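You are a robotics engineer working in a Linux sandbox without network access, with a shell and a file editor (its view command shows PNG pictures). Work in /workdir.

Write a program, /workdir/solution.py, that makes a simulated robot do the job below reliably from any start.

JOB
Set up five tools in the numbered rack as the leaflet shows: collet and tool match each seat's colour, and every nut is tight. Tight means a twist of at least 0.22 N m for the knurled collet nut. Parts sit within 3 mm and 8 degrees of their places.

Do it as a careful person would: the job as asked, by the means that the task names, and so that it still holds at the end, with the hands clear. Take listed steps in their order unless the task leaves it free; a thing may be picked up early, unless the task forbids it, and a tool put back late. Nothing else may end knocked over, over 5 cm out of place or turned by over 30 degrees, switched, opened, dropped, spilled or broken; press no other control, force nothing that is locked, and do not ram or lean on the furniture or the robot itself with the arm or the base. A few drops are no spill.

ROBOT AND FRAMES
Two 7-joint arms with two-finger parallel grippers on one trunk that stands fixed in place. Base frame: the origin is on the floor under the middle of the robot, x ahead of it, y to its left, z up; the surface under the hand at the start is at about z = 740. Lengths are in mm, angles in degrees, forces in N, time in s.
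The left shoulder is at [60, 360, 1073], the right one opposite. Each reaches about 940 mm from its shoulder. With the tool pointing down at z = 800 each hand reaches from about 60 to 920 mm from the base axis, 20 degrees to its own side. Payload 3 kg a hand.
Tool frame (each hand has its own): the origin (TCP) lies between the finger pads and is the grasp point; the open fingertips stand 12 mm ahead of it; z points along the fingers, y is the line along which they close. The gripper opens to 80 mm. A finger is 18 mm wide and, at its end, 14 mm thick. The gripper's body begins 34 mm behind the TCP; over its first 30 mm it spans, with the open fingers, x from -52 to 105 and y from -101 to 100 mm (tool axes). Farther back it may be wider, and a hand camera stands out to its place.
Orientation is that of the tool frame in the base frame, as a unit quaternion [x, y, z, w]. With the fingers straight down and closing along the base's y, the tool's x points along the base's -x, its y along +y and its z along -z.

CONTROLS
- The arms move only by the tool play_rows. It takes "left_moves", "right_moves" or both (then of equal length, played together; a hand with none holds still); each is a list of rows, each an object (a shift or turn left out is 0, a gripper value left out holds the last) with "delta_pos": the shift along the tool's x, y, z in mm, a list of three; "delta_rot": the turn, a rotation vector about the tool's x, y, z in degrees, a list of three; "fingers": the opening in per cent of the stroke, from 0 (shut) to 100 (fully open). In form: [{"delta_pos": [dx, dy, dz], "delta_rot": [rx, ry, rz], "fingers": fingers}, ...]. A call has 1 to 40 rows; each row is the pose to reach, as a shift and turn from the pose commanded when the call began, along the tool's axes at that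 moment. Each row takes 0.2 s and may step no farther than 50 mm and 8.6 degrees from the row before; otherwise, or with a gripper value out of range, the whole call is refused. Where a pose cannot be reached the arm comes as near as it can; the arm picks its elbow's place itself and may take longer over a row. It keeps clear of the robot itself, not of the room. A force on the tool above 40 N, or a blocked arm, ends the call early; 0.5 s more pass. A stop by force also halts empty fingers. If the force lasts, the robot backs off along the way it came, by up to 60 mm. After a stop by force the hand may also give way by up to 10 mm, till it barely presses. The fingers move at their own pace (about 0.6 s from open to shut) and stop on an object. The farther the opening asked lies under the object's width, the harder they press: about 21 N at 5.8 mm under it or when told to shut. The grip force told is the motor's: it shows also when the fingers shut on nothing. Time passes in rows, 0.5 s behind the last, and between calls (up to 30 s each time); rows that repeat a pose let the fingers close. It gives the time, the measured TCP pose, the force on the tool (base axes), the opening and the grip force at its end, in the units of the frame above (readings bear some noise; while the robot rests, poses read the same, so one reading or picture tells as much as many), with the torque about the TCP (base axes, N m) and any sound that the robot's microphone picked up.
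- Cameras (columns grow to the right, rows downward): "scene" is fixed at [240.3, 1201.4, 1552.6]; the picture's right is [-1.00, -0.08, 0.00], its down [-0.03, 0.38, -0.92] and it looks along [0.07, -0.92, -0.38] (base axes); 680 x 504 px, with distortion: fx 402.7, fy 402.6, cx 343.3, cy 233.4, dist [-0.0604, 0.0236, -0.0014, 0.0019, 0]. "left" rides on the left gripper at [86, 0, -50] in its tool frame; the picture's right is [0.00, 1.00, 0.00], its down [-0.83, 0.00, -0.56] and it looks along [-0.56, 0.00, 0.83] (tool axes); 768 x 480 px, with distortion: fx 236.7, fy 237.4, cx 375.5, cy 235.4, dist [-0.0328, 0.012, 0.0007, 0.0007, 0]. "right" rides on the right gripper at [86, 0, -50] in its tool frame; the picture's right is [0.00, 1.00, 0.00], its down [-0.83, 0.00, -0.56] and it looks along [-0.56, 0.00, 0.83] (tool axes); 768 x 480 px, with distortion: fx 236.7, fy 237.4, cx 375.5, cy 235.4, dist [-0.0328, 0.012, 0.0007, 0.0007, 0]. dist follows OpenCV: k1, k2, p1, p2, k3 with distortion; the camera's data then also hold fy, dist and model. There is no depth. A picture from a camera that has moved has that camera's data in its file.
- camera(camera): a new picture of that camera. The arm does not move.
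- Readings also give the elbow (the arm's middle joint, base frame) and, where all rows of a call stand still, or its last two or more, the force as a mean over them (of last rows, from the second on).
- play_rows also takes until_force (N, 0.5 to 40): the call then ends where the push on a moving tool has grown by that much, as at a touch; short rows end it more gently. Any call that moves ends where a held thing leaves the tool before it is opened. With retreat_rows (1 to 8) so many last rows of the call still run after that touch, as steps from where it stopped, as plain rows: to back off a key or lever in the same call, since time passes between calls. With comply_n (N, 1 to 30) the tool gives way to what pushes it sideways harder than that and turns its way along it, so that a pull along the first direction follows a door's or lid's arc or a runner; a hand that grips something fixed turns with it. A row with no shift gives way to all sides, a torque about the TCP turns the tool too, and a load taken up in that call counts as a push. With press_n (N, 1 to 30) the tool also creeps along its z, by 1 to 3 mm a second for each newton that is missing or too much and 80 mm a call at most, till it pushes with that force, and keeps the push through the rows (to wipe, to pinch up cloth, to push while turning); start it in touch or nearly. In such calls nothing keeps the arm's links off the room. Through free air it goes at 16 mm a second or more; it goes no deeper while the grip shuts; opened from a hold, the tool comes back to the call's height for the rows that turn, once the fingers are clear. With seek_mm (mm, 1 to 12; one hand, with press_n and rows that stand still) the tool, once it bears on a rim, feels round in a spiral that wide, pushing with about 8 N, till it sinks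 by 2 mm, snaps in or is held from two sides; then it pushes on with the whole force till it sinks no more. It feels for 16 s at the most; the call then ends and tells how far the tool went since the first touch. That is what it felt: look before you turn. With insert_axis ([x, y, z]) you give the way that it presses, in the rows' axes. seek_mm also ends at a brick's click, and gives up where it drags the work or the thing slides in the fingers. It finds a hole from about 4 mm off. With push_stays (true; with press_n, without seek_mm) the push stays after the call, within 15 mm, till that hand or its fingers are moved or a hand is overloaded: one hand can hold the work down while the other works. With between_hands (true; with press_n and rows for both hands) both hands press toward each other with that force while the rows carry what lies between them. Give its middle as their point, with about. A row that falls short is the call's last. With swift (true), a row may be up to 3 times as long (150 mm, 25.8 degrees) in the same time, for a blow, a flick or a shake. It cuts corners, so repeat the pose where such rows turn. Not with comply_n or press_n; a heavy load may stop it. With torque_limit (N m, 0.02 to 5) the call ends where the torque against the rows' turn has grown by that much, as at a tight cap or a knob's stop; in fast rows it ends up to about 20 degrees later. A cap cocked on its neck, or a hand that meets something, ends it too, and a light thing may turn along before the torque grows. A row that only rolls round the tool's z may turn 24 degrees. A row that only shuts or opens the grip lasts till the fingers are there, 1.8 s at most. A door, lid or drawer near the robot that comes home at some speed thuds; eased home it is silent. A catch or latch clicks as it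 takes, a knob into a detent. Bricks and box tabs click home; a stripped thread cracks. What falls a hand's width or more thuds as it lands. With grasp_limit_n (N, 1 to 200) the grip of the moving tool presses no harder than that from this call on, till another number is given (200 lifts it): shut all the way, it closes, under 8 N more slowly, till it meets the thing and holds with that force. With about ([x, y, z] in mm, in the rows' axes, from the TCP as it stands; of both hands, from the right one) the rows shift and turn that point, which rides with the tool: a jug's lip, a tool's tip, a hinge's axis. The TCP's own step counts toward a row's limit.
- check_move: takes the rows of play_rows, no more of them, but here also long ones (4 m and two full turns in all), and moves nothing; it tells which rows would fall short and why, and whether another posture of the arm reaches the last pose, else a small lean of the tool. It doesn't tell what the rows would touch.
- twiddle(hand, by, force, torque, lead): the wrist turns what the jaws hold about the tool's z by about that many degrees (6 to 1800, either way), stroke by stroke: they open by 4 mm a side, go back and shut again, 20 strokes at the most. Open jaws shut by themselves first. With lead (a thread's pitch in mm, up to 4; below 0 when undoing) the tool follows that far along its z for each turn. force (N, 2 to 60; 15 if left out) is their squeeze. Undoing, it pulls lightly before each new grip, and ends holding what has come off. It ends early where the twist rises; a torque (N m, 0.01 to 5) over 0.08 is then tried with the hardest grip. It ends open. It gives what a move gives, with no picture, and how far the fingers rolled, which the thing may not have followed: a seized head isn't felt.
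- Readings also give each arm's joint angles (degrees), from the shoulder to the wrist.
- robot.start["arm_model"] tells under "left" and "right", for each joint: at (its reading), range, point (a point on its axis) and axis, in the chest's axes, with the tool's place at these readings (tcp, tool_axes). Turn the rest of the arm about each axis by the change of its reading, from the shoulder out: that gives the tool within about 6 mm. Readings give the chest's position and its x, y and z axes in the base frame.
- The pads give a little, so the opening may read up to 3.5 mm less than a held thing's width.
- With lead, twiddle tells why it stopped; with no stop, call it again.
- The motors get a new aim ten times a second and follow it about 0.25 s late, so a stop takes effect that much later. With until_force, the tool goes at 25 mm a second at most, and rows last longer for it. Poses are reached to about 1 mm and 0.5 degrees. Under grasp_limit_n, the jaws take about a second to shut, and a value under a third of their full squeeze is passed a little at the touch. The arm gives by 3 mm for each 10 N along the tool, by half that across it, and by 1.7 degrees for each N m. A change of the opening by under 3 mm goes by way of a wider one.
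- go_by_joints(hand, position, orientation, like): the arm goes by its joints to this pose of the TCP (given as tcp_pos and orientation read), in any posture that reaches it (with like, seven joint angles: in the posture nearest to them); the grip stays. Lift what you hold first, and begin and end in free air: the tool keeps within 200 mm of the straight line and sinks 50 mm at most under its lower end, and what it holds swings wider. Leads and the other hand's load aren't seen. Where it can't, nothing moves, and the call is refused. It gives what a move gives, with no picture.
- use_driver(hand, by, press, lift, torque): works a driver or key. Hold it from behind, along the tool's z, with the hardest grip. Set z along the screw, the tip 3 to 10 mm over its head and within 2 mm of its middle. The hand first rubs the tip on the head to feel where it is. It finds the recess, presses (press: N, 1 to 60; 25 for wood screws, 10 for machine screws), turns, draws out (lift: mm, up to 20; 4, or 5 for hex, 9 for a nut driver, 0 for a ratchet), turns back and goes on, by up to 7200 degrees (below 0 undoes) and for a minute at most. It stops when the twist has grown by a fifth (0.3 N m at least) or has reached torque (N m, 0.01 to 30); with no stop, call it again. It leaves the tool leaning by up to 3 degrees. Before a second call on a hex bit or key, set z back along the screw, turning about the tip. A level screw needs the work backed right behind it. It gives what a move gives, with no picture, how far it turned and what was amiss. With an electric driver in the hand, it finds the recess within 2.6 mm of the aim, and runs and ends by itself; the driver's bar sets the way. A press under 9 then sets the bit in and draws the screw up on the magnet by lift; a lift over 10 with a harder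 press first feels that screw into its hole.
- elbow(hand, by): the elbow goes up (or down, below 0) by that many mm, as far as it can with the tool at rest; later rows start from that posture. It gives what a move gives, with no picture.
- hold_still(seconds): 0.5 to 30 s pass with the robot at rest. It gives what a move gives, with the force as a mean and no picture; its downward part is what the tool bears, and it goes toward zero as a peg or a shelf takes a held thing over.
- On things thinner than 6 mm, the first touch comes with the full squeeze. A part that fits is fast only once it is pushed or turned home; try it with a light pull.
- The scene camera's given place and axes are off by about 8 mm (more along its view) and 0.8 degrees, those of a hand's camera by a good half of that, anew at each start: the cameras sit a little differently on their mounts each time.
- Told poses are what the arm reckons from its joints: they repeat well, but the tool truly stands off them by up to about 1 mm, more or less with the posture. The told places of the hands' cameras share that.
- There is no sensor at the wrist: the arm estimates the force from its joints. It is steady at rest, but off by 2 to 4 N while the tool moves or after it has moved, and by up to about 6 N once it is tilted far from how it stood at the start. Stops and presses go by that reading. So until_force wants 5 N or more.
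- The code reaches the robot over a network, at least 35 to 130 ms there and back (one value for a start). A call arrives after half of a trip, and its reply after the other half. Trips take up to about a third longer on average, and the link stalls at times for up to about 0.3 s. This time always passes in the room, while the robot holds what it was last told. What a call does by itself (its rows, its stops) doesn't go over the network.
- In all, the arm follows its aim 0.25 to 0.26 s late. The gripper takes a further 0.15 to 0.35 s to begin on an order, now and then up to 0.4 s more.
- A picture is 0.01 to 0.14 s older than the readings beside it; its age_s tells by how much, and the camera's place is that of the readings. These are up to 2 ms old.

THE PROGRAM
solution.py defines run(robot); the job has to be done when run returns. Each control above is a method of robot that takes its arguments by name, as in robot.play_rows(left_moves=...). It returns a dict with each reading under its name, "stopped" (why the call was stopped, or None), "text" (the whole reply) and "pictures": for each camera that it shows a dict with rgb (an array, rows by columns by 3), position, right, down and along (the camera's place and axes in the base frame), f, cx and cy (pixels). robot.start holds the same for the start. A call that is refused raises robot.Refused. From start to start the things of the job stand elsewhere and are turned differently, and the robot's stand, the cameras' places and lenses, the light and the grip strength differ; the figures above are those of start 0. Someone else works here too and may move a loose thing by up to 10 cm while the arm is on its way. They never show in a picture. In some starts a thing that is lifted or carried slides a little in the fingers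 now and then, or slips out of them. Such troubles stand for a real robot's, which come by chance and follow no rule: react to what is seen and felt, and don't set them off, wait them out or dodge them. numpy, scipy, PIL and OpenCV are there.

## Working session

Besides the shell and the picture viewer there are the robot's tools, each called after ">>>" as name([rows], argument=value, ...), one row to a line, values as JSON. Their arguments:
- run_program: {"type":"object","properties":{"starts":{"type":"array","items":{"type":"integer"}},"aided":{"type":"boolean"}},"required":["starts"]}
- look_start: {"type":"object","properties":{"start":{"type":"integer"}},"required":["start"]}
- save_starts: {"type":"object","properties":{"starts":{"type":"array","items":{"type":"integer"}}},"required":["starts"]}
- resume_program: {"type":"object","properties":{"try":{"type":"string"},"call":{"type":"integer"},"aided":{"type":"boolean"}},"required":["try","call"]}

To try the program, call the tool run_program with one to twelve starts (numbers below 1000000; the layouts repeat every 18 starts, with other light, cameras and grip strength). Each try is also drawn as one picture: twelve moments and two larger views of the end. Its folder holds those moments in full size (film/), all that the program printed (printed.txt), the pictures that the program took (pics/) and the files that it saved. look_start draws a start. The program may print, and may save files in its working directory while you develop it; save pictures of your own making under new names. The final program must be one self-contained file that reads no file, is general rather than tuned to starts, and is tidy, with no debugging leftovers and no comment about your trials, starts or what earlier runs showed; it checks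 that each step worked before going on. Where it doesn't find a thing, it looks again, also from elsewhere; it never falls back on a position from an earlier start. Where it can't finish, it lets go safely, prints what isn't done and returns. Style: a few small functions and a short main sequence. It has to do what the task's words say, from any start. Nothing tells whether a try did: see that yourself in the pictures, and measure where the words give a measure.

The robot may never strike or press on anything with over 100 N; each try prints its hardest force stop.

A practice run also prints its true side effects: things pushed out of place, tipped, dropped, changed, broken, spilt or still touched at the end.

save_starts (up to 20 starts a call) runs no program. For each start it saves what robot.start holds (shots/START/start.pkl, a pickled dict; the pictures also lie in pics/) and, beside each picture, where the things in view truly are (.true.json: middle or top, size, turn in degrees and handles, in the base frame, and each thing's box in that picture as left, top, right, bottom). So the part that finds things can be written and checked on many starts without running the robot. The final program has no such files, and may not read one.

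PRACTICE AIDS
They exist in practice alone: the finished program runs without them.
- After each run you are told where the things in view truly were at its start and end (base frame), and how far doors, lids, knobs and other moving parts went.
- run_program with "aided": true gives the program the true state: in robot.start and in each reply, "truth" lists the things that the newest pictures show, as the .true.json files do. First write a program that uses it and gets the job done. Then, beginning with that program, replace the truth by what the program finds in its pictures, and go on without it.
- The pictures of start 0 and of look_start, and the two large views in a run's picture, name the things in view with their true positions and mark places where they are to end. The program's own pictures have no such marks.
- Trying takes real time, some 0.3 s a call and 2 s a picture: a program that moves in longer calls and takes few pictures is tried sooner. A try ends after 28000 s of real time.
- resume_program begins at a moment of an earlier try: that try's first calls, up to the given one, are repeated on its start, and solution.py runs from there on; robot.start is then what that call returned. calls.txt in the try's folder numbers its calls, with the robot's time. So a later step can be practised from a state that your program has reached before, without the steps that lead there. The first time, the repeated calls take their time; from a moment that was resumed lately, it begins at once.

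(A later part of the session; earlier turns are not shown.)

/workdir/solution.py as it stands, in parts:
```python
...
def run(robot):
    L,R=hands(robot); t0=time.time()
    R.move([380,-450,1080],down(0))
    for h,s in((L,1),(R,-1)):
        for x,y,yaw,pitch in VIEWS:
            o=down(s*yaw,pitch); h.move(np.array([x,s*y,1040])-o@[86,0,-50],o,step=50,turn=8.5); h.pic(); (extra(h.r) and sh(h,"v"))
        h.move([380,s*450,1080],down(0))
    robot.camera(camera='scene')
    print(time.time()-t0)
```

>>> run_program(starts=[0,1,2,3,5,8])

```text
start 0: the program ran to its end; ended at 37 s after 32 calls; force stops 0; side effects: none; picture: runs/016_start0/film.png
truly, at the start (base frame, mm): tool holder middle [452.0, 386.0, 760.0], turned 91.0 degrees; red collet middle [886.0, -175.0, 756.0], turned -80.0 degrees; red banded ball mill middle [705.0, -151.0, 781.0], turned -90.0 degrees; tool holder middle [474.0, 225.0, 762.0], turned 168.0 degrees; yellow collet middle [833.0, 123.0, 756.0], turned 91.0 degrees; yellow banded spot drill middle [657.0, -151.0, 781.0], turned -90.0 degrees; tool holder middle [773.0, 361.0, 761.0], turned 79.0 degrees; green collet middle [709.0, 10.0, 756.0], turned -137.0 degrees; green banded chamfer mill middle [753.0, -151.0, 781.0], turned -90.0 degrees; tool holder middle [817.0, 317.0, 760.0], turned 13.0 degrees; blue collet middle [533.0, 77.0, 756.0], turned -172.0 degrees; blue banded twist drill middle [801.0, -151.0, 781.0], turned -90.0 degrees; tool holder middle [809.0, 250.0, 762.0], turned -53.0 degrees; white collet middle [714.0, 202.0, 756.0], turned -123.0 degrees; white banded end mill middle [609.0, -151.0, 781.0], turned -90.0 degrees; knurled collet nut middle [622.0, -337.0, 752.0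], turned 80.0 degrees
truly, at the end (base frame, mm): tool holder middle [452.0, 386.0, 760.0], turned 91.0 degrees; red collet middle [886.0, -175.0, 756.0], turned -80.0 degrees; red banded ball mill middle [705.0, -151.0, 781.0], turned -90.0 degrees; tool holder middle [474.0, 225.0, 762.0], turned 168.0 degrees; yellow collet middle [833.0, 123.0, 756.0], turned 91.0 degrees; yellow banded spot drill middle [657.0, -151.0, 781.0], turned -90.0 degrees; tool holder middle [773.0, 361.0, 761.0], turned 79.0 degrees; green collet middle [709.0, 10.0, 756.0], turned -137.0 degrees; green banded chamfer mill middle [753.0, -151.0, 781.0], turned -90.0 degrees; tool holder middle [817.0, 317.0, 760.0], turned 13.0 degrees; blue collet middle [533.0, 77.0, 756.0], turned -172.0 degrees; blue banded twist drill middle [801.0, -151.0, 781.0], turned -90.0 degrees; tool holder middle [809.0, 250.0, 762.0], turned -53.0 degrees; white collet middle [714.0, 202.0, 756.0], turned -123.0 degrees; white banded end mill middle [609.0, -151.0, 781.0], turned -90.0 degrees; knurled collet nut middle [622.0, -337.0, 752.0], turned 80.0 degrees
34.80932354927063

start 1: the program ran to its end; ended at 40 s after 32 calls; force stops 0; side effects: none; picture: runs/016_start1/film.png
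truly, at the start (base frame, mm): tool holder middle [900.0, 268.0, 760.0], turned 113.0 degrees; red collet middle [862.0, -408.0, 756.0], turned -35.0 degrees; red banded ball mill middle [655.0, -351.0, 781.0], turned -90.0 degrees; tool holder middle [730.0, 152.0, 762.0], turned -176.0 degrees; yellow collet middle [443.0, -63.0, 756.0], turned -57.0 degrees; yellow banded spot drill middle [607.0, -351.0, 781.0], turned -90.0 degrees; tool holder middle [743.0, 6.0, 762.0], turned 69.0 degrees; green collet middle [910.0, -414.0, 756.0], turned -154.0 degrees; green banded chamfer mill middle [703.0, -351.0, 781.0], turned -90.0 degrees; tool holder middle [696.0, 393.0, 762.0], turned 36.0 degrees; blue collet middle [676.0, -111.0, 756.0], turned -65.0 degrees; blue banded twist drill middle [751.0, -351.0, 781.0], turned -90.0 degrees; tool holder middle [455.0, 232.0, 762.0], turned 83.0 degrees; white collet middle [766.0, -492.0, 756.0], turned 24.0 degrees; white banded end mill middle [559.0, -351.0, 781.0], turned -90.0 degrees; knurled collet nut middle [667.0, -434.0, 752.0], turned 103.0 degrees
truly, at the end (base frame, mm): tool holder middle [900.0, 268.0, 760.0], turned 113.0 degrees; red collet middle [862.0, -408.0, 756.0], turned -35.0 degrees; red banded ball mill middle [655.0, -351.0, 781.0], turned -90.0 degrees; tool holder middle [730.0, 152.0, 762.0], turned -176.0 degrees; yellow collet middle [443.0, -63.0, 756.0], turned -57.0 degrees; yellow banded spot drill middle [607.0, -351.0, 781.0], turned -90.0 degrees; tool holder middle [743.0, 6.0, 762.0], turned 69.0 degrees; green collet middle [910.0, -414.0, 756.0], turned -154.0 degrees; green banded chamfer mill middle [703.0, -351.0, 781.0], turned -90.0 degrees; tool holder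 middle [696.0, 393.0, 762.0], turned 36.0 degrees; blue collet middle [676.0, -111.0, 756.0], turned -65.0 degrees; blue banded twist drill middle [751.0, -351.0, 781.0], turned -90.0 degrees; tool holder middle [455.0, 232.0, 762.0], turned 83.0 degrees; white collet middle [766.0, -492.0, 756.0], turned 24.0 degrees; white banded end mill middle [559.0, -351.0, 781.0], turned -90.0 degrees; knurled collet nut middle [667.0, -434.0, 752.0], turned 103.0 degrees
34.381166219711304

start 2: the program ran to its end; ended at 45 s after 32 calls; force stops 0; side effects: none; picture: runs/016_start2/film.png
truly, at the start (base frame, mm): tool holder middle [678.0, 148.0, 760.0], turned -19.0 degrees; red collet middle [412.0, -98.0, 756.0], turned 43.0 degrees; red banded ball mill middle [655.0, -351.0, 781.0], turned -90.0 degrees; tool holder middle [440.0, 22.0, 762.0], turned 84.0 degrees; yellow collet middle [442.0, -313.0, 756.0], turned 36.0 degrees; yellow banded spot drill middle [607.0, -351.0, 781.0], turned -90.0 degrees; tool holder middle [624.0, 383.0, 762.0], turned 43.0 degrees; green collet middle [703.0, -172.0, 756.0], turned -106.0 degrees; green banded chamfer mill middle [703.0, -351.0, 781.0], turned -90.0 degrees; tool holder middle [537.0, 171.0, 762.0], turned 179.0 degrees; blue collet middle [744.0, -124.0, 756.0], turned 47.0 degrees; blue banded twist drill middle [751.0, -351.0, 781.0], turned -90.0 degrees; tool holder middle [865.0, 345.0, 762.0], turned 105.0 degrees; white collet middle [695.0, -501.0, 756.0], turned 127.0 degrees; white banded end mill middle [559.0, -351.0, 781.0], turned -90.0 degrees; knurled collet nut middle [889.0, -407.0, 752.0], turned 48.0 degrees
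truly, at the end (base frame, mm): tool holder middle [678.0, 148.0, 760.0], turned -19.0 degrees; red collet middle [412.0, -98.0, 756.0], turned 43.0 degrees; red banded ball mill middle [655.0, -351.0, 781.0], turned -90.0 degrees; tool holder middle [440.0, 22.0, 762.0], turned 84.0 degrees; yellow collet middle [442.0, -313.0, 756.0], turned 36.0 degrees; yellow banded spot drill middle [607.0, -351.0, 781.0], turned -90.0 degrees; tool holder middle [624.0, 383.0, 762.0], turned 43.0 degrees; green collet middle [703.0, -172.0, 756.0], turned -106.0 degrees; green banded chamfer mill middle [703.0, -351.0, 781.0], turned -90.0 degrees; tool holder middle [537.0, 171.0, 762.0], turned 179.0 degrees; blue collet middle [744.0, -124.0, 756.0], turned 47.0 degrees; blue banded twist drill middle [751.0, -351.0, 781.0], turned -90.0 degrees; tool holder middle [865.0, 345.0, 762.0], turned 105.0 degrees; white collet middle [695.0, -501.0, 756.0], turned 127.0 degrees; white banded end mill middle [559.0, -351.0, 781.0], turned -90.0 degrees; knurled collet nut middle [889.0, -407.0, 752.0], turned 48.0 degrees
v t=5.3 p=[417.  398.8 975.9] e=[ 1.  -1.2  0.1] F=[ 0.1 -0.2 -1.9] T=[0.   0.21 0.08] gap=79.9 gf=0.1 q7=-2.3 {'head pan, tilt': [-3.1, 49.7]}
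v t=8.8 p=[612.1 410.7 969.5] e=[-0.1 -0.2  0.1] F=[ 1.4 -0.3 -0.4] T=[0.01 0.12 0.09] gap=79.9 gf=0.1 q7=-70.8 {'head pan, tilt': [-3.1, 49.7]}
v t=11.7 p=[809.9 399.3 997. ] e=[-0.1 -0.7 -0.7] F=[ 0.9 -0.9 -1.5] T=[0.07 0.08 0.04] gap=79.9 gf=0.1 q7=-7.4 {'head pan, tilt': [-3.1, 49.7]}
v t=13.6 p=[779.5 130.  997.7] e=[-0.5  0.   0. ] F=[-0.6  0.2  0.6] T=[0.05 0.01 0.08] gap=79.9 gf=0.1 q7=15.2 {'head pan, tilt': [-3.0, 49.7]}
v t=16.1 p=[581.5 189.4 963.1] e=[-0.3 -0.5 -0.5] F=[-2.  -2.1 -0.7] T=[ 0.28 -0.1   0.04] gap=79.9 gf=0.0 q7=64.9 {'head pan, tilt': [-3.1, 49.7]}
v t=19.0 p=[560.3 240.8 990. ] e=[-0.5  0.2  0. ] F=[-0.7 -0.6 -1.1] T=[ 0.01 -0.07  0.04] gap=79.9 gf=0.1 q7=-6.8 {'head pan, tilt': [-3.1, 49.7]}
v t=20.7 p=[415.2 130.1 975.7] e=[-0.8  0.1 -0.1] F=[ 1.1 -0.3 -1.2] T=[0.03 0.21 0.07] gap=79.9 gf=0.0 q7=27.8 {'head pan, tilt': [-3.1, 49.7]}
v t=25.1 p=[ 415.6 -400.2  976.2] e=[-0.4 -0.2  0.4] F=[-0.6 -0.6  2.1] T=[ 0.03  0.02 -0.03] gap=79.9 gf=0.0 q7=-3.2 {'head pan, tilt': [-3.1, 49.7]}
v t=28.8 p=[ 611.9 -410.5  968.7] e=[-0.3  0.4 -0.7] F=[-1.9 -1.   0.7] T=[ 0.05 -0.12  0.06] gap=79.9 gf=0.1 q7=-70.0 {'head pan, tilt': [-3.1, 49.7]}
v t=31.6 p=[ 810.2 -400.   997.7] e=[0.2 0.  0. ] F=[-2.4  1.   0.6] T=[-0.18 -0.23 -0.21] gap=79.9 gf=0.1 q7=-6.7 {'head pan, tilt': [-3.1, 49.7]}
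v t=34.2 p=[ 780.4 -131.5  997.4] e=[ 0.4 -1.5 -0.3] F=[-0.3  1.9  0.5] T=[-0.18  0.1   0.03] gap=79.9 gf=0.1 q7=16.5 {'head pan, tilt': [-3.1, 49.7]}
v t=37.5 p=[ 581.5 -189.2  962.3] e=[-0.3  0.7 -1.3] F=[1.3 0.2 2.5] T=[-0.06  0.39  0.22] gap=79.9 gf=0.1 q7=64.9 {'head pan, tilt': [-3.1, 49.7]}
v t=40.5 p=[ 560.9 -240.   989.7] e=[ 0.1  0.6 -0.3] F=[-1.6  0.5  0.6] T=[-0.01 -0.03 -0.06] gap=79.9 gf=0.0 q7=-6.4 {'head pan, tilt': [-3.1, 49.7]}
v t=42.8 p=[ 415.9 -131.   976. ] e=[-0.1 -1.   0.2] F=[-1.5  0.8  1.7] T=[-0.12  0.06 -0.15] gap=79.9 gf=0.0 q7=27.0 {'head pan, tilt': [-3.1, 49.7]}
40.03993797302246

start 3: the program ran to its end; ended at 41 s after 32 calls; force stops 0; side effects: none; picture: runs/016_start3/film.png
truly, at the start (base frame, mm): tool holder middle [718.0, 85.0, 760.0], turned 161.0 degrees; red collet middle [469.0, -256.0, 756.0], turned 62.0 degrees; red banded ball mill middle [655.0, -351.0, 781.0], turned -90.0 degrees; tool holder middle [404.0, 49.0, 762.0], turned -18.0 degrees; yellow collet middle [664.0, -57.0, 756.0], turned -121.0 degrees; yellow banded spot drill middle [607.0, -351.0, 781.0], turned -90.0 degrees; tool holder middle [465.0, 164.0, 762.0], turned 84.0 degrees; green collet middle [586.0, -424.0, 756.0], turned -14.0 degrees; green banded chamfer mill middle [703.0, -351.0, 781.0], turned -90.0 degrees; tool holder middle [818.0, 245.0, 762.0], turned 51.0 degrees; blue collet middle [680.0, -131.0, 756.0], turned -28.0 degrees; blue banded twist drill middle [751.0, -351.0, 781.0], turned -90.0 degrees; tool holder middle [795.0, 381.0, 762.0], turned 154.0 degrees; white collet middle [472.0, -38.0, 756.0], turned -85.0 degrees; white banded end mill middle [559.0, -351.0, 781.0], turned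 -90.0 degrees; knurled collet nut middle [490.0, -431.0, 752.0], turned -46.0 degrees
truly, at the end (base frame, mm): tool holder middle [718.0, 85.0, 760.0], turned 161.0 degrees; red collet middle [469.0, -256.0, 756.0], turned 62.0 degrees; red banded ball mill middle [655.0, -351.0, 781.0], turned -90.0 degrees; tool holder middle [404.0, 49.0, 762.0], turned -18.0 degrees; yellow banded spot drill middle [607.0, -351.0, 781.0], turned -90.0 degrees; tool holder middle [465.0, 164.0, 762.0], turned 84.0 degrees; green collet middle [586.0, -424.0, 756.0], turned -14.0 degrees; green banded chamfer mill middle [703.0, -351.0, 781.0], turned -90.0 degrees; tool holder middle [818.0, 245.0, 762.0], turned 51.0 degrees; blue collet middle [680.0, -131.0, 756.0], turned -28.0 degrees; blue banded twist drill middle [751.0, -351.0, 781.0], turned -90.0 degrees; tool holder middle [795.0, 381.0, 762.0], turned 154.0 degrees; white collet middle [472.0, -38.0, 756.0], turned -85.0 degrees; white banded end mill middle [559.0, -351.0, 781.0], turned -90.0 degrees; knurled collet nut middle [490.0, -431.0, 752.0], turned -46.0 degrees; knurled collet nut middle [716.0, -213.0, 752.0], turned 45.0 degrees
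37.14530277252197

start 5: the program ran to its end; ended at 43 s after 32 calls; force stops 0; side effects: none; picture: runs/016_start5/film.png
truly, at the start (base frame, mm): tool holder middle [433.0, 207.0, 760.0], turned -93.0 degrees; red collet middle [812.0, -227.0, 756.0], turned 29.0 degrees; red banded ball mill middle [705.0, -351.0, 781.0], turned -90.0 degrees; tool holder middle [658.0, 383.0, 762.0], turned 28.0 degrees; yellow collet middle [513.0, -450.0, 756.0], turned -95.0 degrees; yellow banded spot drill middle [657.0, -351.0, 781.0], turned -90.0 degrees; tool holder middle [769.0, 116.0, 762.0], turned -129.0 degrees; green collet middle [719.0, -13.0, 756.0], turned -14.0 degrees; green banded chamfer mill middle [753.0, -351.0, 781.0], turned -90.0 degrees; tool holder middle [789.0, -88.0, 762.0], turned -158.0 degrees; blue collet middle [774.0, -180.0, 756.0], turned -10.0 degrees; blue banded twist drill middle [801.0, -351.0, 781.0], turned -90.0 degrees; tool holder middle [858.0, 266.0, 762.0], turned -69.0 degrees; white collet middle [727.0, -165.0, 756.0], turned -43.0 degrees; white banded end mill middle [609.0, -351.0, 781.0], turned -90.0 degrees; knurled collet nut middle [635.0, -429.0, 752.0], turned -116.0 degrees
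truly, at the end (base frame, mm): tool holder middle [433.0, 207.0, 760.0], turned -93.0 degrees; red collet middle [812.0, -227.0, 756.0], turned 29.0 degrees; red banded ball mill middle [705.0, -351.0, 781.0], turned -90.0 degrees; tool holder middle [658.0, 383.0, 762.0], turned 28.0 degrees; yellow collet middle [513.0, -450.0, 756.0], turned -95.0 degrees; yellow banded spot drill middle [657.0, -351.0, 781.0], turned -90.0 degrees; tool holder middle [769.0, 116.0, 762.0], turned -129.0 degrees; green banded chamfer mill middle [753.0, -351.0, 781.0], turned -90.0 degrees; tool holder middle [789.0, -88.0, 762.0], turned -158.0 degrees; blue collet middle [774.0, -180.0, 756.0], turned -10.0 degrees; blue banded twist drill middle [801.0, -351.0, 781.0], turned -90.0 degrees; tool holder middle [858.0, 266.0, 762.0], turned -69.0 degrees; white collet middle [727.0, -165.0, 756.0], turned -43.0 degrees; white banded end mill middle [609.0, -351.0, 781.0], turned -90.0 degrees; knurled collet nut middle [635.0, -429.0, 752.0], turned -116.0 degrees; knurled collet nut middle [506.0, -285.0, 752.0], turned 158.0 degrees
34.872915506362915

start 8: the program ran to its end; ended at 44 s after 32 calls; force stops 0; side effects: none; picture: runs/016_start8/film.png
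truly, at the start (base frame, mm): tool holder middle [682.0, 339.0, 761.0], turned 100.0 degrees; red collet middle [459.0, 182.0, 756.0], turned 97.0 degrees; red banded ball mill middle [655.0, -151.0, 781.0], turned -90.0 degrees; tool holder middle [462.0, 252.0, 760.0], turned 3.0 degrees; yellow collet middle [635.0, -205.0, 756.0], turned -16.0 degrees; yellow banded spot drill middle [607.0, -151.0, 781.0], turned -90.0 degrees; tool holder middle [855.0, 461.0, 762.0], turned -107.0 degrees; green collet middle [697.0, 229.0, 756.0], turned -93.0 degrees; green banded chamfer mill middle [703.0, -151.0, 781.0], turned -90.0 degrees; tool holder middle [455.0, 376.0, 762.0], turned -1.0 degrees; blue collet middle [382.0, -19.0, 756.0], turned 62.0 degrees; blue banded twist drill middle [751.0, -151.0, 781.0], turned -90.0 degrees; tool holder middle [556.0, 557.0, 762.0], turned 10.0 degrees; white collet middle [485.0, 19.0, 756.0], turned -15.0 degrees; white banded end mill middle [559.0, -151.0, 781.0], turned -90.0 degrees; knurled collet nut middle [730.0, -26.0, 752.0], turned -44.0 degrees
truly, at the end (base frame, mm): tool holder middle [682.0, 339.0, 761.0], turned 100.0 degrees; red collet middle [459.0, 182.0, 756.0], turned 97.0 degrees; red banded ball mill middle [655.0, -151.0, 781.0], turned -90.0 degrees; tool holder middle [462.0, 252.0, 760.0], turned 3.0 degrees; yellow collet middle [635.0, -205.0, 756.0], turned -16.0 degrees; yellow banded spot drill middle [607.0, -151.0, 781.0], turned -90.0 degrees; tool holder middle [855.0, 461.0, 762.0], turned -107.0 degrees; green collet middle [697.0, 229.0, 756.0], turned -93.0 degrees; green banded chamfer mill middle [703.0, -151.0, 781.0], turned -90.0 degrees; tool holder middle [455.0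, 376.0, 762.0], turned -1.0 degrees; blue collet middle [382.0, -19.0, 756.0], turned 62.0 degrees; tool holder middle [556.0, 557.0, 762.0], turned 10.0 degrees; white collet middle [485.0, 19.0, 756.0], turned -15.0 degrees; white banded end mill middle [559.0, -151.0, 781.0], turned -90.0 degrees; knurled collet nut middle [730.0, -26.0, 752.0], turned -44.0 degrees; knurled collet nut middle [676.0, 72.0, 752.0], turned 48.0 degrees
37.473591804504395
```

```bash
ls /workdir/runs
```

```text
002_start0
003_start0
004_start0
005_start0
006_start0
007_start0
008_start0
009_start0
010_start0
011_start0
012_start0
013_start0
014_start0
015_start0
016_start0
016_start1
016_start2
016_start3
016_start5
016_start8
```

```bash
cd /workdir; sed -i 's/ (extra(h.r) and sh(h,"v"))//' solution.py
```

```text
(no output)
```

>>> run_program(starts=[4,6,7,9,10,11,12,13,14,15,16,17])

```text
start 4: the program ran to its end; ended at 41 s after 32 calls; force stops 0; side effects: none; picture: runs/017_start4/film.png
truly, at the start (base frame, mm): tool holder middle [782.0, 487.0, 760.0], turned 37.0 degrees; red collet middle [364.0, -312.0, 756.0], turned -102.0 degrees; red banded ball mill middle [655.0, -251.0, 781.0], turned -90.0 degrees; tool holder middle [718.0, 202.0, 762.0], turned 155.0 degrees; yellow collet middle [665.0, -73.0, 756.0], turned -164.0 degrees; yellow banded spot drill middle [607.0, -251.0, 781.0], turned -90.0 degrees; tool holder middle [640.0, 464.0, 762.0], turned -174.0 degrees; green collet middle [645.0, -365.0, 756.0], turned 142.0 degrees; green banded chamfer mill middle [703.0, -251.0, 781.0], turned -90.0 degrees; tool holder middle [688.0, 89.0, 762.0], turned 15.0 degrees; blue collet middle [758.0, -332.0, 756.0], turned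 19.0 degrees; blue banded twist drill middle [751.0, -251.0, 781.0], turned -90.0 degrees; tool holder middle [395.0, 276.0, 762.0], turned -159.0 degrees; white collet middle [479.0, 17.0, 756.0], turned 94.0 degrees; white banded end mill middle [559.0, -251.0, 781.0], turned -90.0 degrees; knurled collet nut middle [864.0, -206.0, 752.0], turned -165.0 degrees
truly, at the end (base frame, mm): tool holder middle [782.0, 487.0, 760.0], turned 37.0 degrees; red collet middle [364.0, -312.0, 756.0], turned -102.0 degrees; red banded ball mill middle [655.0, -251.0, 781.0], turned -90.0 degrees; tool holder middle [718.0, 202.0, 762.0], turned 155.0 degrees; yellow collet middle [665.0, -73.0, 756.0], turned -164.0 degrees; yellow banded spot drill middle [607.0, -251.0, 781.0], turned -90.0 degrees; tool holder middle [640.0, 464.0, 762.0], turned -174.0 degrees; green collet middle [645.0, -365.0, 756.0], turned 142.0 degrees; green banded chamfer mill middle [703.0, -251.0, 781.0], turned -90.0 degrees; tool holder middle [688.0, 89.0, 762.0], turned 15.0 degrees; blue collet middle [758.0, -332.0, 756.0], turned 19.0 degrees; blue banded twist drill middle [751.0, -251.0, 781.0], turned -90.0 degrees; tool holder middle [395.0, 276.0, 762.0], turned -159.0 degrees; white collet middle [479.0, 17.0, 756.0], turned 94.0 degrees; white banded end mill middle [559.0, -251.0, 781.0], turned -90.0 degrees; knurled collet nut middle [864.0, -206.0, 752.0], turned -165.0 degrees
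45.67731070518494

start 6: the program ran to its end; ended at 39 s after 32 calls; force stops 0; side effects: none; picture: runs/017_start6/film.png
truly, at the start (base frame, mm): tool holder middle [773.0, 189.0, 760.0], turned 104.0 degrees; red collet middle [663.0, -321.0, 756.0], turned -51.0 degrees; red banded ball mill middle [705.0, -201.0, 781.0], turned -90.0 degrees; tool holder middle [743.0, 299.0, 762.0], turned 172.0 degrees; yellow collet middle [555.0, -83.0, 756.0], turned 4.0 degrees; yellow banded spot drill middle [657.0, -201.0, 781.0], turned -90.0 degrees; tool holder middle [545.0, 307.0, 762.0], turned 12.0 degrees; green banded chamfer mill middle [753.0, -201.0, 781.0], turned -90.0 degrees; tool holder middle [790.0, 106.0, 762.0], turned -143.0 degrees; blue collet middle [542.0, -286.0, 756.0], turned 135.0 degrees; blue banded twist drill middle [801.0, -201.0, 781.0], turned -90.0 degrees; tool holder middle [886.0, 338.0, 761.0], turned -120.0 degrees; white collet middle [577.0, -404.0, 756.0], turned 130.0 degrees; white banded end mill middle [609.0, -201.0, 781.0], turned -90.0 degrees; knurled collet nut middle [376.0, -201.0, 752.0], turned 34.0 degrees; knurled collet nut middle [918.0, -306.0, 752.0], turned 128.0 degrees
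truly, at the end (base frame, mm): tool holder middle [773.0, 189.0, 760.0], turned 104.0 degrees; red collet middle [663.0, -321.0, 756.0], turned -51.0 degrees; red banded ball mill middle [705.0, -201.0, 781.0], turned -90.0 degrees; tool holder middle [743.0, 299.0, 762.0], turned 172.0 degrees; yellow collet middle [555.0, -83.0, 756.0], turned 4.0 degrees; yellow banded spot drill middle [657.0, -201.0, 781.0], turned -90.0 degrees; tool holder middle [545.0, 307.0, 762.0], turned 12.0 degrees; green collet middle [700.0, 10.0, 756.0], turned -41.0 degrees; green banded chamfer mill middle [753.0, -201.0, 781.0], turned -90.0 degrees; tool holder middle [790.0, 106.0, 762.0], turned -143.0 degrees; blue collet middle [542.0, -286.0, 756.0], turned 135.0 degrees; blue banded twist drill middle [801.0, -201.0, 781.0], turned -90.0 degrees; tool holder middle [886.0, 338.0, 761.0], turned -120.0 degrees; white collet middle [577.0, -404.0, 756.0], turned 130.0 degrees; white banded end mill middle [609.0, -201.0, 781.0], turned -90.0 degrees; knurled collet nut middle [376.0, -201.0, 752.0], turned 34.0 degrees
36.16592335700989

start 7: the program ran to its end; ended at 39 s after 32 calls; force stops 0; side effects: none; picture: runs/017_start7/film.png
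truly, at the start (base frame, mm): tool holder middle [810.0, 465.0, 760.0], turned 115.0 degrees; red collet middle [667.0, 56.0, 756.0], turned -82.0 degrees; red banded ball mill middle [655.0, -201.0, 781.0], turned -90.0 degrees; tool holder middle [381.0, 361.0, 762.0], turned -107.0 degrees; yellow collet middle [894.0, -313.0, 756.0], turned -155.0 degrees; yellow banded spot drill middle [607.0, -201.0, 781.0], turned -90.0 degrees; tool holder middle [480.0, 477.0, 762.0], turned -175.0 degrees; green collet middle [653.0, 124.0, 756.0], turned -164.0 degrees; green banded chamfer mill middle [703.0, -201.0, 781.0], turned -90.0 degrees; tool holder middle [448.0, 170.0, 762.0], turned -126.0 degrees; blue collet middle [712.0, -394.0, 756.0], turned -91.0 degrees; blue banded twist drill middle [751.0, -201.0, 781.0], turned -90.0 degrees; tool holder middle [731.0, 191.0, 762.0], turned -100.0 degrees; white collet middle [746.0, -298.0, 756.0], turned 26.0 degrees; white banded end mill middle [559.0, -201.0, 781.0], turned -90.0 degrees; knurled collet nut middle [731.0, -50.0, 752.0], turned 90.0 degrees
truly, at the end (base frame, mm): tool holder middle [810.0, 465.0, 760.0], turned 115.0 degrees; red collet middle [667.0, 56.0, 756.0], turned -82.0 degrees; red banded ball mill middle [655.0, -201.0, 781.0], turned -90.0 degrees; tool holder middle [381.0, 361.0, 762.0], turned -107.0 degrees; yellow collet middle [894.0, -313.0, 756.0], turned -155.0 degrees; yellow banded spot drill middle [607.0, -201.0, 781.0], turned -90.0 degrees; tool holder middle [480.0, 477.0, 762.0], turned -175.0 degrees; green banded chamfer mill middle [703.0, -201.0, 781.0], turned -90.0 degrees; tool holder middle [448.0, 170.0, 762.0], turned -126.0 degrees; blue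 collet middle [712.0, -394.0, 756.0], turned -91.0 degrees; blue banded twist drill middle [751.0, -201.0, 781.0], turned -90.0 degrees; tool holder middle [731.0, 191.0, 762.0], turned -100.0 degrees; white collet middle [746.0, -298.0, 756.0], turned 26.0 degrees; white banded end mill middle [559.0, -201.0, 781.0], turned -90.0 degrees; knurled collet nut middle [731.0, -50.0, 752.0], turned 90.0 degrees; knurled collet nut middle [456.0, -202.0, 752.0], turned 60.0 degrees
43.483479738235474

start 9: the program ran to its end; ended at 39 s after 32 calls; force stops 0; side effects: none; picture: runs/017_start9/film.png
truly, at the start (base frame, mm): tool holder middle [793.0, 496.0, 762.0], turned 63.0 degrees; red collet middle [706.0, -139.0, 756.0], turned -117.0 degrees; red banded ball mill middle [655.0, -251.0, 781.0], turned -90.0 degrees; tool holder middle [463.0, 428.0, 762.0], turned 156.0 degrees; yellow collet middle [483.0, -34.0, 756.0], turned -75.0 degrees; yellow banded spot drill middle [607.0, -251.0, 781.0], turned -90.0 degrees; tool holder middle [670.0, 100.0, 762.0], turned -62.0 degrees; green collet middle [784.0, -253.0, 756.0], turned 94.0 degrees; green banded chamfer mill middle [703.0, -251.0, 781.0], turned -90.0 degrees; tool holder middle [361.0, 261.0, 762.0], turned -77.0 degrees; blue collet middle [357.0, -232.0, 756.0], turned -82.0 degrees; blue banded twist drill middle [751.0, -251.0, 781.0], turned -90.0 degrees; tool holder middle [699.0, 214.0, 762.0], turned 9.0 degrees; white collet middle [725.0, -25.0, 756.0], turned -64.0 degrees; white banded end mill middle [559.0, -251.0, 781.0], turned -90.0 degrees; knurled collet nut middle [725.0, -455.0, 752.0], turned -97.0 degrees
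truly, at the end (base frame, mm): tool holder middle [793.0, 496.0, 762.0], turned 63.0 degrees; red collet middle [706.0, -139.0, 756.0], turned -117.0 degrees; red banded ball mill middle [655.0, -251.0, 781.0], turned -90.0 degrees; tool holder middle [463.0, 428.0, 762.0], turned 156.0 degrees; yellow collet middle [483.0, -34.0, 756.0], turned -75.0 degrees; yellow banded spot drill middle [607.0, -251.0, 781.0], turned -90.0 degrees; tool holder middle [670.0, 100.0, 762.0], turned -62.0 degrees; green collet middle [784.0, -253.0, 756.0], turned 94.0 degrees; green banded chamfer mill middle [703.0, -251.0, 781.0], turned -90.0 degrees; tool holder middle [361.0, 261.0, 762.0], turned -77.0 degrees; blue collet middle [357.0, -232.0, 756.0], turned -82.0 degrees; blue banded twist drill middle [751.0, -251.0, 781.0], turned -90.0 degrees; tool holder middle [699.0, 214.0, 762.0], turned 9.0 degrees; white collet middle [725.0, -25.0, 756.0], turned -64.0 degrees; white banded end mill middle [559.0, -251.0, 781.0], turned -90.0 degrees; knurled collet nut middle [725.0, -455.0, 752.0], turned -97.0 degrees
38.68674373626709

start 10: the program ran to its end; ended at 39 s after 32 calls; force stops 0; side effects: none; picture: runs/017_start10/film.png
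truly, at the start (base frame, mm): tool holder middle [669.0, 119.0, 760.0], turned -100.0 degrees; red collet middle [731.0, 140.0, 756.0], turned -55.0 degrees; red banded ball mill middle [655.0, -251.0, 781.0], turned -90.0 degrees; tool holder middle [617.0, 260.0, 802.0], turned -60.0 degrees; yellow collet middle [693.0, -65.0, 756.0], turned 171.0 degrees; yellow banded spot drill middle [607.0, -251.0, 781.0], turned -90.0 degrees; tool holder middle [415.0, 338.0, 762.0], turned 150.0 degrees; green collet middle [790.0, -83.0, 756.0], turned -107.0 degrees; green banded chamfer mill middle [703.0, -251.0, 781.0], turned -90.0 degrees; tool holder middle [384.0, 198.0, 762.0], turned 15.0 degrees; blue collet middle [397.0, 7.0, 756.0], turned 172.0 degrees; blue banded twist drill middle [751.0, -251.0, 781.0], turned -90.0 degrees; tool holder middle [829.0, 438.0, 762.0], turned -43.0 degrees; white collet middle [840.0, -274.0, 756.0], turned -136.0 degrees; white banded end mill middle [559.0, -251.0, 781.0], turned -90.0 degrees; knurled collet nut middle [500.0, -311.0, 752.0], turned -63.0 degrees
truly, at the end (base frame, mm): tool holder middle [669.0, 119.0, 760.0], turned -100.0 degrees; red collet middle [731.0, 140.0, 756.0], turned -55.0 degrees; red banded ball mill middle [655.0, -251.0, 781.0], turned -90.0 degrees; tool holder middle [617.0, 260.0, 802.0], turned -60.0 degrees; yellow collet middle [693.0, -65.0, 756.0], turned 171.0 degrees; yellow banded spot drill middle [607.0, -251.0, 781.0], turned -90.0 degrees; tool holder middle [415.0, 338.0, 762.0], turned 150.0 degrees; green collet middle [790.0, -83.0, 756.0], turned -107.0 degrees; green banded chamfer mill middle [703.0, -251.0, 781.0], turned -90.0 degrees; tool holder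 middle [384.0, 198.0, 762.0], turned 15.0 degrees; blue collet middle [397.0, 7.0, 756.0], turned 172.0 degrees; blue banded twist drill middle [751.0, -251.0, 781.0], turned -90.0 degrees; tool holder middle [829.0, 438.0, 762.0], turned -43.0 degrees; white collet middle [840.0, -274.0, 756.0], turned -136.0 degrees; white banded end mill middle [559.0, -251.0, 781.0], turned -90.0 degrees; knurled collet nut middle [500.0, -311.0, 752.0], turned -63.0 degrees
42.83985090255737

start 11: the program ran to its end; ended at 42 s after 32 calls; force stops 0; side effects: none; picture: runs/017_start11/film.png
truly, at the start (base frame, mm): tool holder middle [405.0, 74.0, 762.0], turned 81.0 degrees; red collet middle [756.0, -150.0, 756.0], turned -106.0 degrees; red banded ball mill middle [655.0, -301.0, 781.0], turned -90.0 degrees; tool holder middle [412.0, 151.0, 760.0], turned 164.0 degrees; yellow collet middle [722.0, -449.0, 756.0], turned 33.0 degrees; yellow banded spot drill middle [607.0, -301.0, 781.0], turned -90.0 degrees; tool holder middle [393.0, 294.0, 762.0], turned 108.0 degrees; green collet middle [821.0, -278.0, 756.0], turned 103.0 degrees; green banded chamfer mill middle [703.0, -301.0, 781.0], turned -90.0 degrees; tool holder middle [666.0, -11.0, 762.0], turned 168.0 degrees; blue collet middle [490.0, 33.0, 756.0], turned -32.0 degrees; blue banded twist drill middle [751.0, -301.0, 781.0], turned -90.0 degrees; tool holder middle [624.0, 217.0, 802.0], turned -20.0 degrees; white collet middle [538.0, -213.0, 756.0], turned -129.0 degrees; white banded end mill middle [559.0, -301.0, 781.0], turned -90.0 degrees; knurled collet nut middle [447.0, -77.0, 752.0], turned -174.0 degrees
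truly, at the end (base frame, mm): tool holder middle [405.0, 74.0, 762.0], turned 81.0 degrees; red collet middle [756.0, -150.0, 756.0], turned -106.0 degrees; red banded ball mill middle [655.0, -301.0, 781.0], turned -90.0 degrees; tool holder middle [412.0, 151.0, 760.0], turned 164.0 degrees; yellow collet middle [722.0, -449.0, 756.0], turned 33.0 degrees; yellow banded spot drill middle [607.0, -301.0, 781.0], turned -90.0 degrees; tool holder middle [393.0, 294.0, 762.0], turned 108.0 degrees; green collet middle [821.0, -278.0, 756.0], turned 103.0 degrees; green banded chamfer mill middle [703.0, -301.0, 781.0], turned -90.0 degrees; tool holder middle [666.0, -11.0, 762.0], turned 168.0 degrees; blue collet middle [490.0, 33.0, 756.0], turned -32.0 degrees; blue banded twist drill middle [751.0, -301.0, 781.0], turned -90.0 degrees; tool holder middle [624.0, 217.0, 802.0], turned -20.0 degrees; white collet middle [538.0, -213.0, 756.0], turned -129.0 degrees; white banded end mill middle [559.0, -301.0, 781.0], turned -90.0 degrees; knurled collet nut middle [447.0, -77.0, 752.0], turned -174.0 degrees
37.27982139587402

start 12: the program ran to its end; ended at 39 s after 32 calls; force stops 0; side effects: none; picture: runs/017_start12/film.png
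truly, at the start (base frame, mm): tool holder middle [371.0, -26.0, 762.0], turned -124.0 degrees; red collet middle [462.0, -128.0, 756.0], turned 105.0 degrees; red banded ball mill middle [655.0, -351.0, 781.0], turned -90.0 degrees; tool holder middle [431.0, 69.0, 762.0], turned -122.0 degrees; yellow collet middle [878.0, -374.0, 756.0], turned 172.0 degrees; yellow banded spot drill middle [607.0, -351.0, 781.0], turned -90.0 degrees; tool holder middle [688.0, 84.0, 760.0], turned -139.0 degrees; green collet middle [748.0, -227.0, 756.0], turned -50.0 degrees; green banded chamfer mill middle [703.0, -351.0, 781.0], turned -90.0 degrees; tool holder middle [800.0, 111.0, 761.0], turned 3.0 degrees; blue collet middle [672.0, -70.0, 756.0], turned -4.0 degrees; blue banded twist drill middle [751.0, -351.0, 781.0], turned -90.0 degrees; tool holder middle [530.0, 364.0, 762.0], turned -169.0 degrees; white collet middle [667.0, -420.0, 756.0], turned 174.0 degrees; white banded end mill middle [559.0, -351.0, 781.0], turned -90.0 degrees; knurled collet nut middle [316.0, -215.0, 752.0], turned -155.0 degrees
truly, at the end (base frame, mm): tool holder middle [371.0, -26.0, 762.0], turned -124.0 degrees; red collet middle [462.0, -128.0, 756.0], turned 105.0 degrees; red banded ball mill middle [655.0, -351.0, 781.0], turned -90.0 degrees; tool holder middle [431.0, 69.0, 762.0], turned -122.0 degrees; yellow collet middle [878.0, -374.0, 756.0], turned 172.0 degrees; yellow banded spot drill middle [607.0, -351.0, 781.0], turned -90.0 degrees; tool holder middle [688.0, 84.0, 760.0], turned -139.0 degrees; green collet middle [748.0, -227.0, 756.0], turned -50.0 degrees; green banded chamfer mill middle [703.0, -351.0, 781.0], turned -90.0 degrees; tool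 holder middle [800.0, 111.0, 761.0], turned 3.0 degrees; blue collet middle [672.0, -70.0, 756.0], turned -4.0 degrees; blue banded twist drill middle [751.0, -351.0, 781.0], turned -90.0 degrees; tool holder middle [530.0, 364.0, 762.0], turned -169.0 degrees; white collet middle [667.0, -420.0, 756.0], turned 174.0 degrees; white banded end mill middle [559.0, -351.0, 781.0], turned -90.0 degrees; knurled collet nut middle [316.0, -215.0, 752.0], turned -155.0 degrees
36.2131609916687

start 13: the program ran to its end; ended at 41 s after 32 calls; force stops 0; side effects: none; picture: runs/017_start13/film.png
truly, at the start (base frame, mm): tool holder middle [684.0, 302.0, 760.0], turned 0.0 degrees; red collet middle [722.0, 80.0, 756.0], turned 77.0 degrees; red banded ball mill middle [655.0, -201.0, 781.0], turned -90.0 degrees; tool holder middle [868.0, 418.0, 762.0], turned 44.0 degrees; yellow collet middle [725.0, -60.0, 756.0], turned 134.0 degrees; yellow banded spot drill middle [607.0, -201.0, 781.0], turned -90.0 degrees; tool holder middle [373.0, 350.0, 762.0], turned -9.0 degrees; green collet middle [501.0, 90.0, 756.0], turned 67.0 degrees; green banded chamfer mill middle [703.0, -201.0, 781.0], turned -90.0 degrees; tool holder middle [711.0, 211.0, 762.0], turned -168.0 degrees; blue collet middle [494.0, -16.0, 756.0], turned 130.0 degrees; blue banded twist drill middle [751.0, -201.0, 781.0], turned -90.0 degrees; tool holder middle [483.0, 279.0, 762.0], turned 93.0 degrees; white collet middle [524.0, -224.0, 756.0], turned 159.0 degrees; white banded end mill middle [559.0, -201.0, 781.0], turned -90.0 degrees; knurled collet nut middle [835.0, -211.0, 752.0], turned -95.0 degrees
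truly, at the end (base frame, mm): tool holder middle [684.0, 302.0, 760.0], turned 0.0 degrees; red collet middle [722.0, 80.0, 756.0], turned 77.0 degrees; red banded ball mill middle [655.0, -201.0, 781.0], turned -90.0 degrees; tool holder middle [868.0, 418.0, 762.0], turned 44.0 degrees; yellow collet middle [725.0, -60.0, 756.0], turned 134.0 degrees; yellow banded spot drill middle [607.0, -201.0, 781.0], turned -90.0 degrees; tool holder middle [373.0, 350.0, 762.0], turned -9.0 degrees; green collet middle [501.0, 90.0, 756.0], turned 67.0 degrees; green banded chamfer mill middle [703.0, -201.0, 781.0], turned -90.0 degrees; tool holder middle [711.0, 211.0, 762.0], turned -168.0 degrees; blue collet middle [494.0, -16.0, 756.0], turned 130.0 degrees; blue banded twist drill middle [751.0, -201.0, 781.0], turned -90.0 degrees; tool holder middle [483.0, 279.0, 762.0], turned 93.0 degrees; white collet middle [524.0, -224.0, 756.0], turned 159.0 degrees; white banded end mill middle [559.0, -201.0, 781.0], turned -90.0 degrees; knurled collet nut middle [835.0, -211.0, 752.0], turned -95.0 degrees
45.38792085647583

start 14: the program ran to its end; ended at 42 s after 32 calls; force stops 0; side effects: none; picture: runs/017_start14/film.png
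truly, at the start (base frame, mm): tool holder middle [730.0, 176.0, 760.0], turned -4.0 degrees; red collet middle [807.0, -219.0, 756.0], turned 15.0 degrees; red banded ball mill middle [655.0, -251.0, 781.0], turned -90.0 degrees; tool holder middle [446.0, 150.0, 762.0], turned 5.0 degrees; yellow collet middle [691.0, 87.0, 756.0], turned -178.0 degrees; yellow banded spot drill middle [607.0, -251.0, 781.0], turned -90.0 degrees; tool holder middle [822.0, 362.0, 762.0], turned 77.0 degrees; green collet middle [884.0, -327.0, 756.0], turned -83.0 degrees; green banded chamfer mill middle [703.0, -251.0, 781.0], turned -90.0 degrees; tool holder middle [449.0, 450.0, 762.0], turned 113.0 degrees; blue collet middle [457.0, -420.0, 756.0], turned -133.0 degrees; blue banded twist drill middle [751.0, -251.0, 781.0], turned -90.0 degrees; tool holder middle [412.0, 258.0, 762.0], turned 80.0 degrees; white collet middle [442.0, -370.0, 756.0], turned -167.0 degrees; white banded end mill middle [559.0, -251.0, 781.0], turned -90.0 degrees; knurled collet nut middle [422.0, -304.0, 752.0], turned 111.0 degrees
truly, at the end (base frame, mm): tool holder middle [730.0, 176.0, 760.0], turned -4.0 degrees; red collet middle [807.0, -219.0, 756.0], turned 15.0 degrees; red banded ball mill middle [655.0, -251.0, 781.0], turned -90.0 degrees; tool holder middle [446.0, 150.0, 762.0], turned 5.0 degrees; yellow collet middle [691.0, 87.0, 756.0], turned -178.0 degrees; yellow banded spot drill middle [607.0, -251.0, 781.0], turned -90.0 degrees; tool holder middle [822.0, 362.0, 762.0], turned 77.0 degrees; green collet middle [884.0, -327.0, 756.0], turned -83.0 degrees; green banded chamfer mill middle [703.0, -251.0, 781.0], turned -90.0 degrees; tool holder middle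 [449.0, 450.0, 762.0], turned 113.0 degrees; blue collet middle [457.0, -420.0, 756.0], turned -133.0 degrees; blue banded twist drill middle [751.0, -251.0, 781.0], turned -90.0 degrees; tool holder middle [412.0, 258.0, 762.0], turned 80.0 degrees; white collet middle [442.0, -370.0, 756.0], turned -167.0 degrees; white banded end mill middle [559.0, -251.0, 781.0], turned -90.0 degrees; knurled collet nut middle [422.0, -304.0, 752.0], turned 111.0 degrees
39.685685873031616

start 15: the program ran to its end; ended at 38 s after 32 calls; force stops 0; side effects: none; picture: runs/017_start15/film.png
truly, at the start (base frame, mm): tool holder middle [859.0, 349.0, 760.0], turned -78.0 degrees; red collet middle [755.0, -423.0, 756.0], turned 60.0 degrees; red banded ball mill middle [705.0, -301.0, 781.0], turned -90.0 degrees; tool holder middle [513.0, 338.0, 762.0], turned 1.0 degrees; yellow collet middle [836.0, -193.0, 756.0], turned 48.0 degrees; yellow banded spot drill middle [657.0, -301.0, 781.0], turned -90.0 degrees; tool holder middle [804.0, 104.0, 762.0], turned -72.0 degrees; green collet middle [540.0, -23.0, 756.0], turned 23.0 degrees; green banded chamfer mill middle [753.0, -301.0, 781.0], turned -90.0 degrees; tool holder middle [558.0, 215.0, 762.0], turned -66.0 degrees; blue collet middle [729.0, -20.0, 756.0], turned -123.0 degrees; blue banded twist drill middle [801.0, -301.0, 781.0], turned -90.0 degrees; tool holder middle [540.0, 142.0, 762.0], turned -177.0 degrees; white collet middle [488.0, 52.0, 756.0], turned 55.0 degrees; white banded end mill middle [609.0, -301.0, 781.0], turned -90.0 degrees; knurled collet nut middle [474.0, -178.0, 752.0], turned 101.0 degrees
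truly, at the end (base frame, mm): tool holder middle [859.0, 349.0, 760.0], turned -78.0 degrees; red collet middle [755.0, -423.0, 756.0], turned 60.0 degrees; red banded ball mill middle [705.0, -301.0, 781.0], turned -90.0 degrees; tool holder middle [513.0, 338.0, 762.0], turned 1.0 degrees; yellow collet middle [836.0, -193.0, 756.0], turned 48.0 degrees; yellow banded spot drill middle [657.0, -301.0, 781.0], turned -90.0 degrees; tool holder middle [804.0, 104.0, 762.0], turned -72.0 degrees; green collet middle [540.0, -23.0, 756.0], turned 23.0 degrees; green banded chamfer mill middle [753.0, -301.0, 781.0], turned -90.0 degrees; tool holder middle [558.0, 215.0, 762.0], turned -66.0 degrees; blue collet middle [729.0, -20.0, 756.0], turned -123.0 degrees; blue banded twist drill middle [801.0, -301.0, 781.0], turned -90.0 degrees; tool holder middle [540.0, 142.0, 762.0], turned -177.0 degrees; white collet middle [488.0, 52.0, 756.0], turned 55.0 degrees; white banded end mill middle [609.0, -301.0, 781.0], turned -90.0 degrees; knurled collet nut middle [474.0, -178.0, 752.0], turned 101.0 degrees
39.68401551246643

start 16: the program ran to its end; ended at 41 s after 32 calls; force stops 0; side effects: none; picture: runs/017_start16/film.png
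truly, at the start (base frame, mm): tool holder middle [680.0, 341.0, 761.0], turned -141.0 degrees; red collet middle [661.0, 95.0, 756.0], turned 136.0 degrees; red banded ball mill middle [655.0, -151.0, 781.0], turned -90.0 degrees; tool holder middle [482.0, 119.0, 762.0], turned -171.0 degrees; yellow collet middle [666.0, 28.0, 756.0], turned 110.0 degrees; yellow banded spot drill middle [607.0, -151.0, 781.0], turned -90.0 degrees; tool holder middle [462.0, 334.0, 762.0], turned 94.0 degrees; green collet middle [605.0, -207.0, 756.0], turned -142.0 degrees; green banded chamfer mill middle [703.0, -151.0, 781.0], turned -90.0 degrees; tool holder middle [735.0, 228.0, 762.0], turned -31.0 degrees; blue banded twist drill middle [751.0, -151.0, 781.0], turned -90.0 degrees; tool holder middle [841.0, 497.0, 762.0], turned 19.0 degrees; white collet middle [793.0, -125.0, 756.0], turned -49.0 degrees; white banded end mill middle [559.0, -151.0, 781.0], turned -90.0 degrees; knurled collet nut middle [426.0, -40.0, 752.0], turned 100.0 degrees; knurled collet nut middle [508.0, -353.0, 752.0], turned 134.0 degrees
truly, at the end (base frame, mm): tool holder middle [680.0, 341.0, 761.0], turned -141.0 degrees; red banded ball mill middle [655.0, -151.0, 781.0], turned -90.0 degrees; tool holder middle [482.0, 119.0, 762.0], turned -171.0 degrees; yellow collet middle [666.0, 28.0, 756.0], turned 110.0 degrees; yellow banded spot drill middle [607.0, -151.0, 781.0], turned -90.0 degrees; tool holder middle [462.0, 334.0, 762.0], turned 94.0 degrees; green collet middle [605.0, -207.0, 756.0], turned -142.0 degrees; green banded chamfer mill middle [703.0, -151.0, 781.0], turned -90.0 degrees; tool holder middle [735.0, 228.0, 762.0], turned -31.0 degrees; blue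 collet middle [357.0, -82.0, 756.0], turned -157.0 degrees; tool holder middle [841.0, 497.0, 762.0], turned 19.0 degrees; white collet middle [793.0, -125.0, 756.0], turned -49.0 degrees; white banded end mill middle [559.0, -151.0, 781.0], turned -90.0 degrees; knurled collet nut middle [426.0, -40.0, 752.0], turned 100.0 degrees; knurled collet nut middle [508.0, -353.0, 752.0], turned 134.0 degrees; knurled collet nut middle [624.0, -299.0, 752.0], turned -55.0 degrees
38.40585494041443

start 17: the program ran to its end; ended at 40 s after 32 calls; force stops 0; side effects: none; picture: runs/017_start17/film.png
truly, at the start (base frame, mm): tool holder middle [754.0, -7.0, 761.0], turned 86.0 degrees; red collet middle [631.0, -507.0, 756.0], turned -59.0 degrees; red banded ball mill middle [705.0, -301.0, 781.0], turned -90.0 degrees; tool holder middle [879.0, 370.0, 762.0], turned -112.0 degrees; yellow collet middle [475.0, -306.0, 756.0], turned 132.0 degrees; yellow banded spot drill middle [657.0, -301.0, 781.0], turned -90.0 degrees; tool holder middle [403.0, 304.0, 762.0], turned 52.0 degrees; green collet middle [522.0, -453.0, 756.0], turned 145.0 degrees; green banded chamfer mill middle [753.0, -301.0, 781.0], turned -90.0 degrees; tool holder middle [683.0, 430.0, 761.0], turned 99.0 degrees; blue collet middle [781.0, -442.0, 756.0], turned -150.0 degrees; blue banded twist drill middle [801.0, -301.0, 781.0], turned -90.0 degrees; tool holder middle [525.0, 44.0, 762.0], turned -82.0 degrees; white collet middle [544.0, -230.0, 756.0], turned 9.0 degrees; white banded end mill middle [609.0, -301.0, 781.0], turned -90.0 degrees; knurled collet nut middle [854.0, -401.0, 752.0], turned -65.0 degrees
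truly, at the end (base frame, mm): tool holder middle [754.0, -7.0, 761.0], turned 86.0 degrees; red collet middle [631.0, -507.0, 756.0], turned -59.0 degrees; red banded ball mill middle [705.0, -301.0, 781.0], turned -90.0 degrees; tool holder middle [879.0, 370.0, 762.0], turned -112.0 degrees; yellow collet middle [475.0, -306.0, 756.0], turned 132.0 degrees; yellow banded spot drill middle [657.0, -301.0, 781.0], turned -90.0 degrees; tool holder middle [403.0, 304.0, 762.0], turned 52.0 degrees; green collet middle [522.0, -453.0, 756.0], turned 145.0 degrees; green banded chamfer mill middle [753.0, -301.0, 781.0], turned -90.0 degrees; tool holder middle [683.0, 430.0, 761.0], turned 99.0 degrees; blue collet middle [781.0, -442.0, 756.0], turned -150.0 degrees; blue banded twist drill middle [801.0, -301.0, 781.0], turned -90.0 degrees; tool holder middle [525.0, 44.0, 762.0], turned -82.0 degrees; white collet middle [544.0, -230.0, 756.0], turned 9.0 degrees; white banded end mill middle [609.0, -301.0, 781.0], turned -90.0 degrees; knurled collet nut middle [854.0, -401.0, 752.0], turned -65.0 degrees
39.943673849105835
```

```bash
cd /workdir; ls runs/016_start0/pics; cat runs/016_start0/pics/003_left.json
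```

```text
000_left.json
000_left.png
000_right.json
000_right.png
000_scene.json
000_scene.png
003_left.json
003_left.png
006_left.json
006_left.png
008_left.json
008_left.png
010_left.json
010_left.png
013_left.json
013_left.png
015_left.json
015_left.png
017_left.json
017_left.png
021_right.json
021_right.png
023_right.json
023_right.png
026_right.json
026_right.png
028_right.json
028_right.png
030_right.json
030_right.png
033_right.json
033_right.png
035_right.json
035_right.png
037_scene.json
037_scene.png
{"position": [339.9, 399.9, 1040.5], "right": [0.0021, 1.0, 0.0024], "down": [0.91, -0.0029, 0.4146], "along": [0.4146, 0.0013, -0.91], "f": 236.7, "cx": 375.5, "cy": 235.4, "fy": 237.4, "dist": [-0.0328, 0.012, 0.0007, 0.0007, 0], "model": "radial", "age_s": 0.104}
```

```bash
cd /workdir; cat > dev/data.py <<'EOF'
import glob,json,cv2,pickle,numpy as np
def load(png):
    j=json.load(open(png[:-4]+'.json')); j['rgb']=cv2.imread(png)[...,::-1].copy(); return j
def survey(s):
    d=glob.glob(f'/workdir/runs/01[67]_start{s}')[0]
    return {side:[load(p) for p in sorted(glob.glob(f'{d}/pics/*_{side}.png'))] for side in('left','right')}
def truth(s):
    th={}
    for c in ['scene','right','left']:
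        for t in json.load(open(f'/workdir/shots/{s%18}/pics/000_{c}.true.json'))['things']: th[(t['name'],tuple(t['centre']))]=t
    return list(th.values())
def save(n,im):
    if im.dtype!=np.uint8: im=np.clip(im*255.,0,255).astype(np.uint8)
    cv2.imwrite('/workdir/v/'+n+'.png',im[...,::-1] if im.ndim==3 else im)
def grid(ims,cols):
    ims=list(ims)+[np.zeros_like(ims[0])]*(-len(ims)%cols)
    return np.vstack([np.hstack(ims[i:i+cols]) for i in range(0,len(ims),cols)])
EOF
python3 - <<'EOF'
import sys; sys.path.insert(0,'dev')
from data import *
save('a',grid([survey(s)['right'][6]['rgb'][:300,100:700] for s in range(18)],3))
EOF
```

```text
(no output)
```

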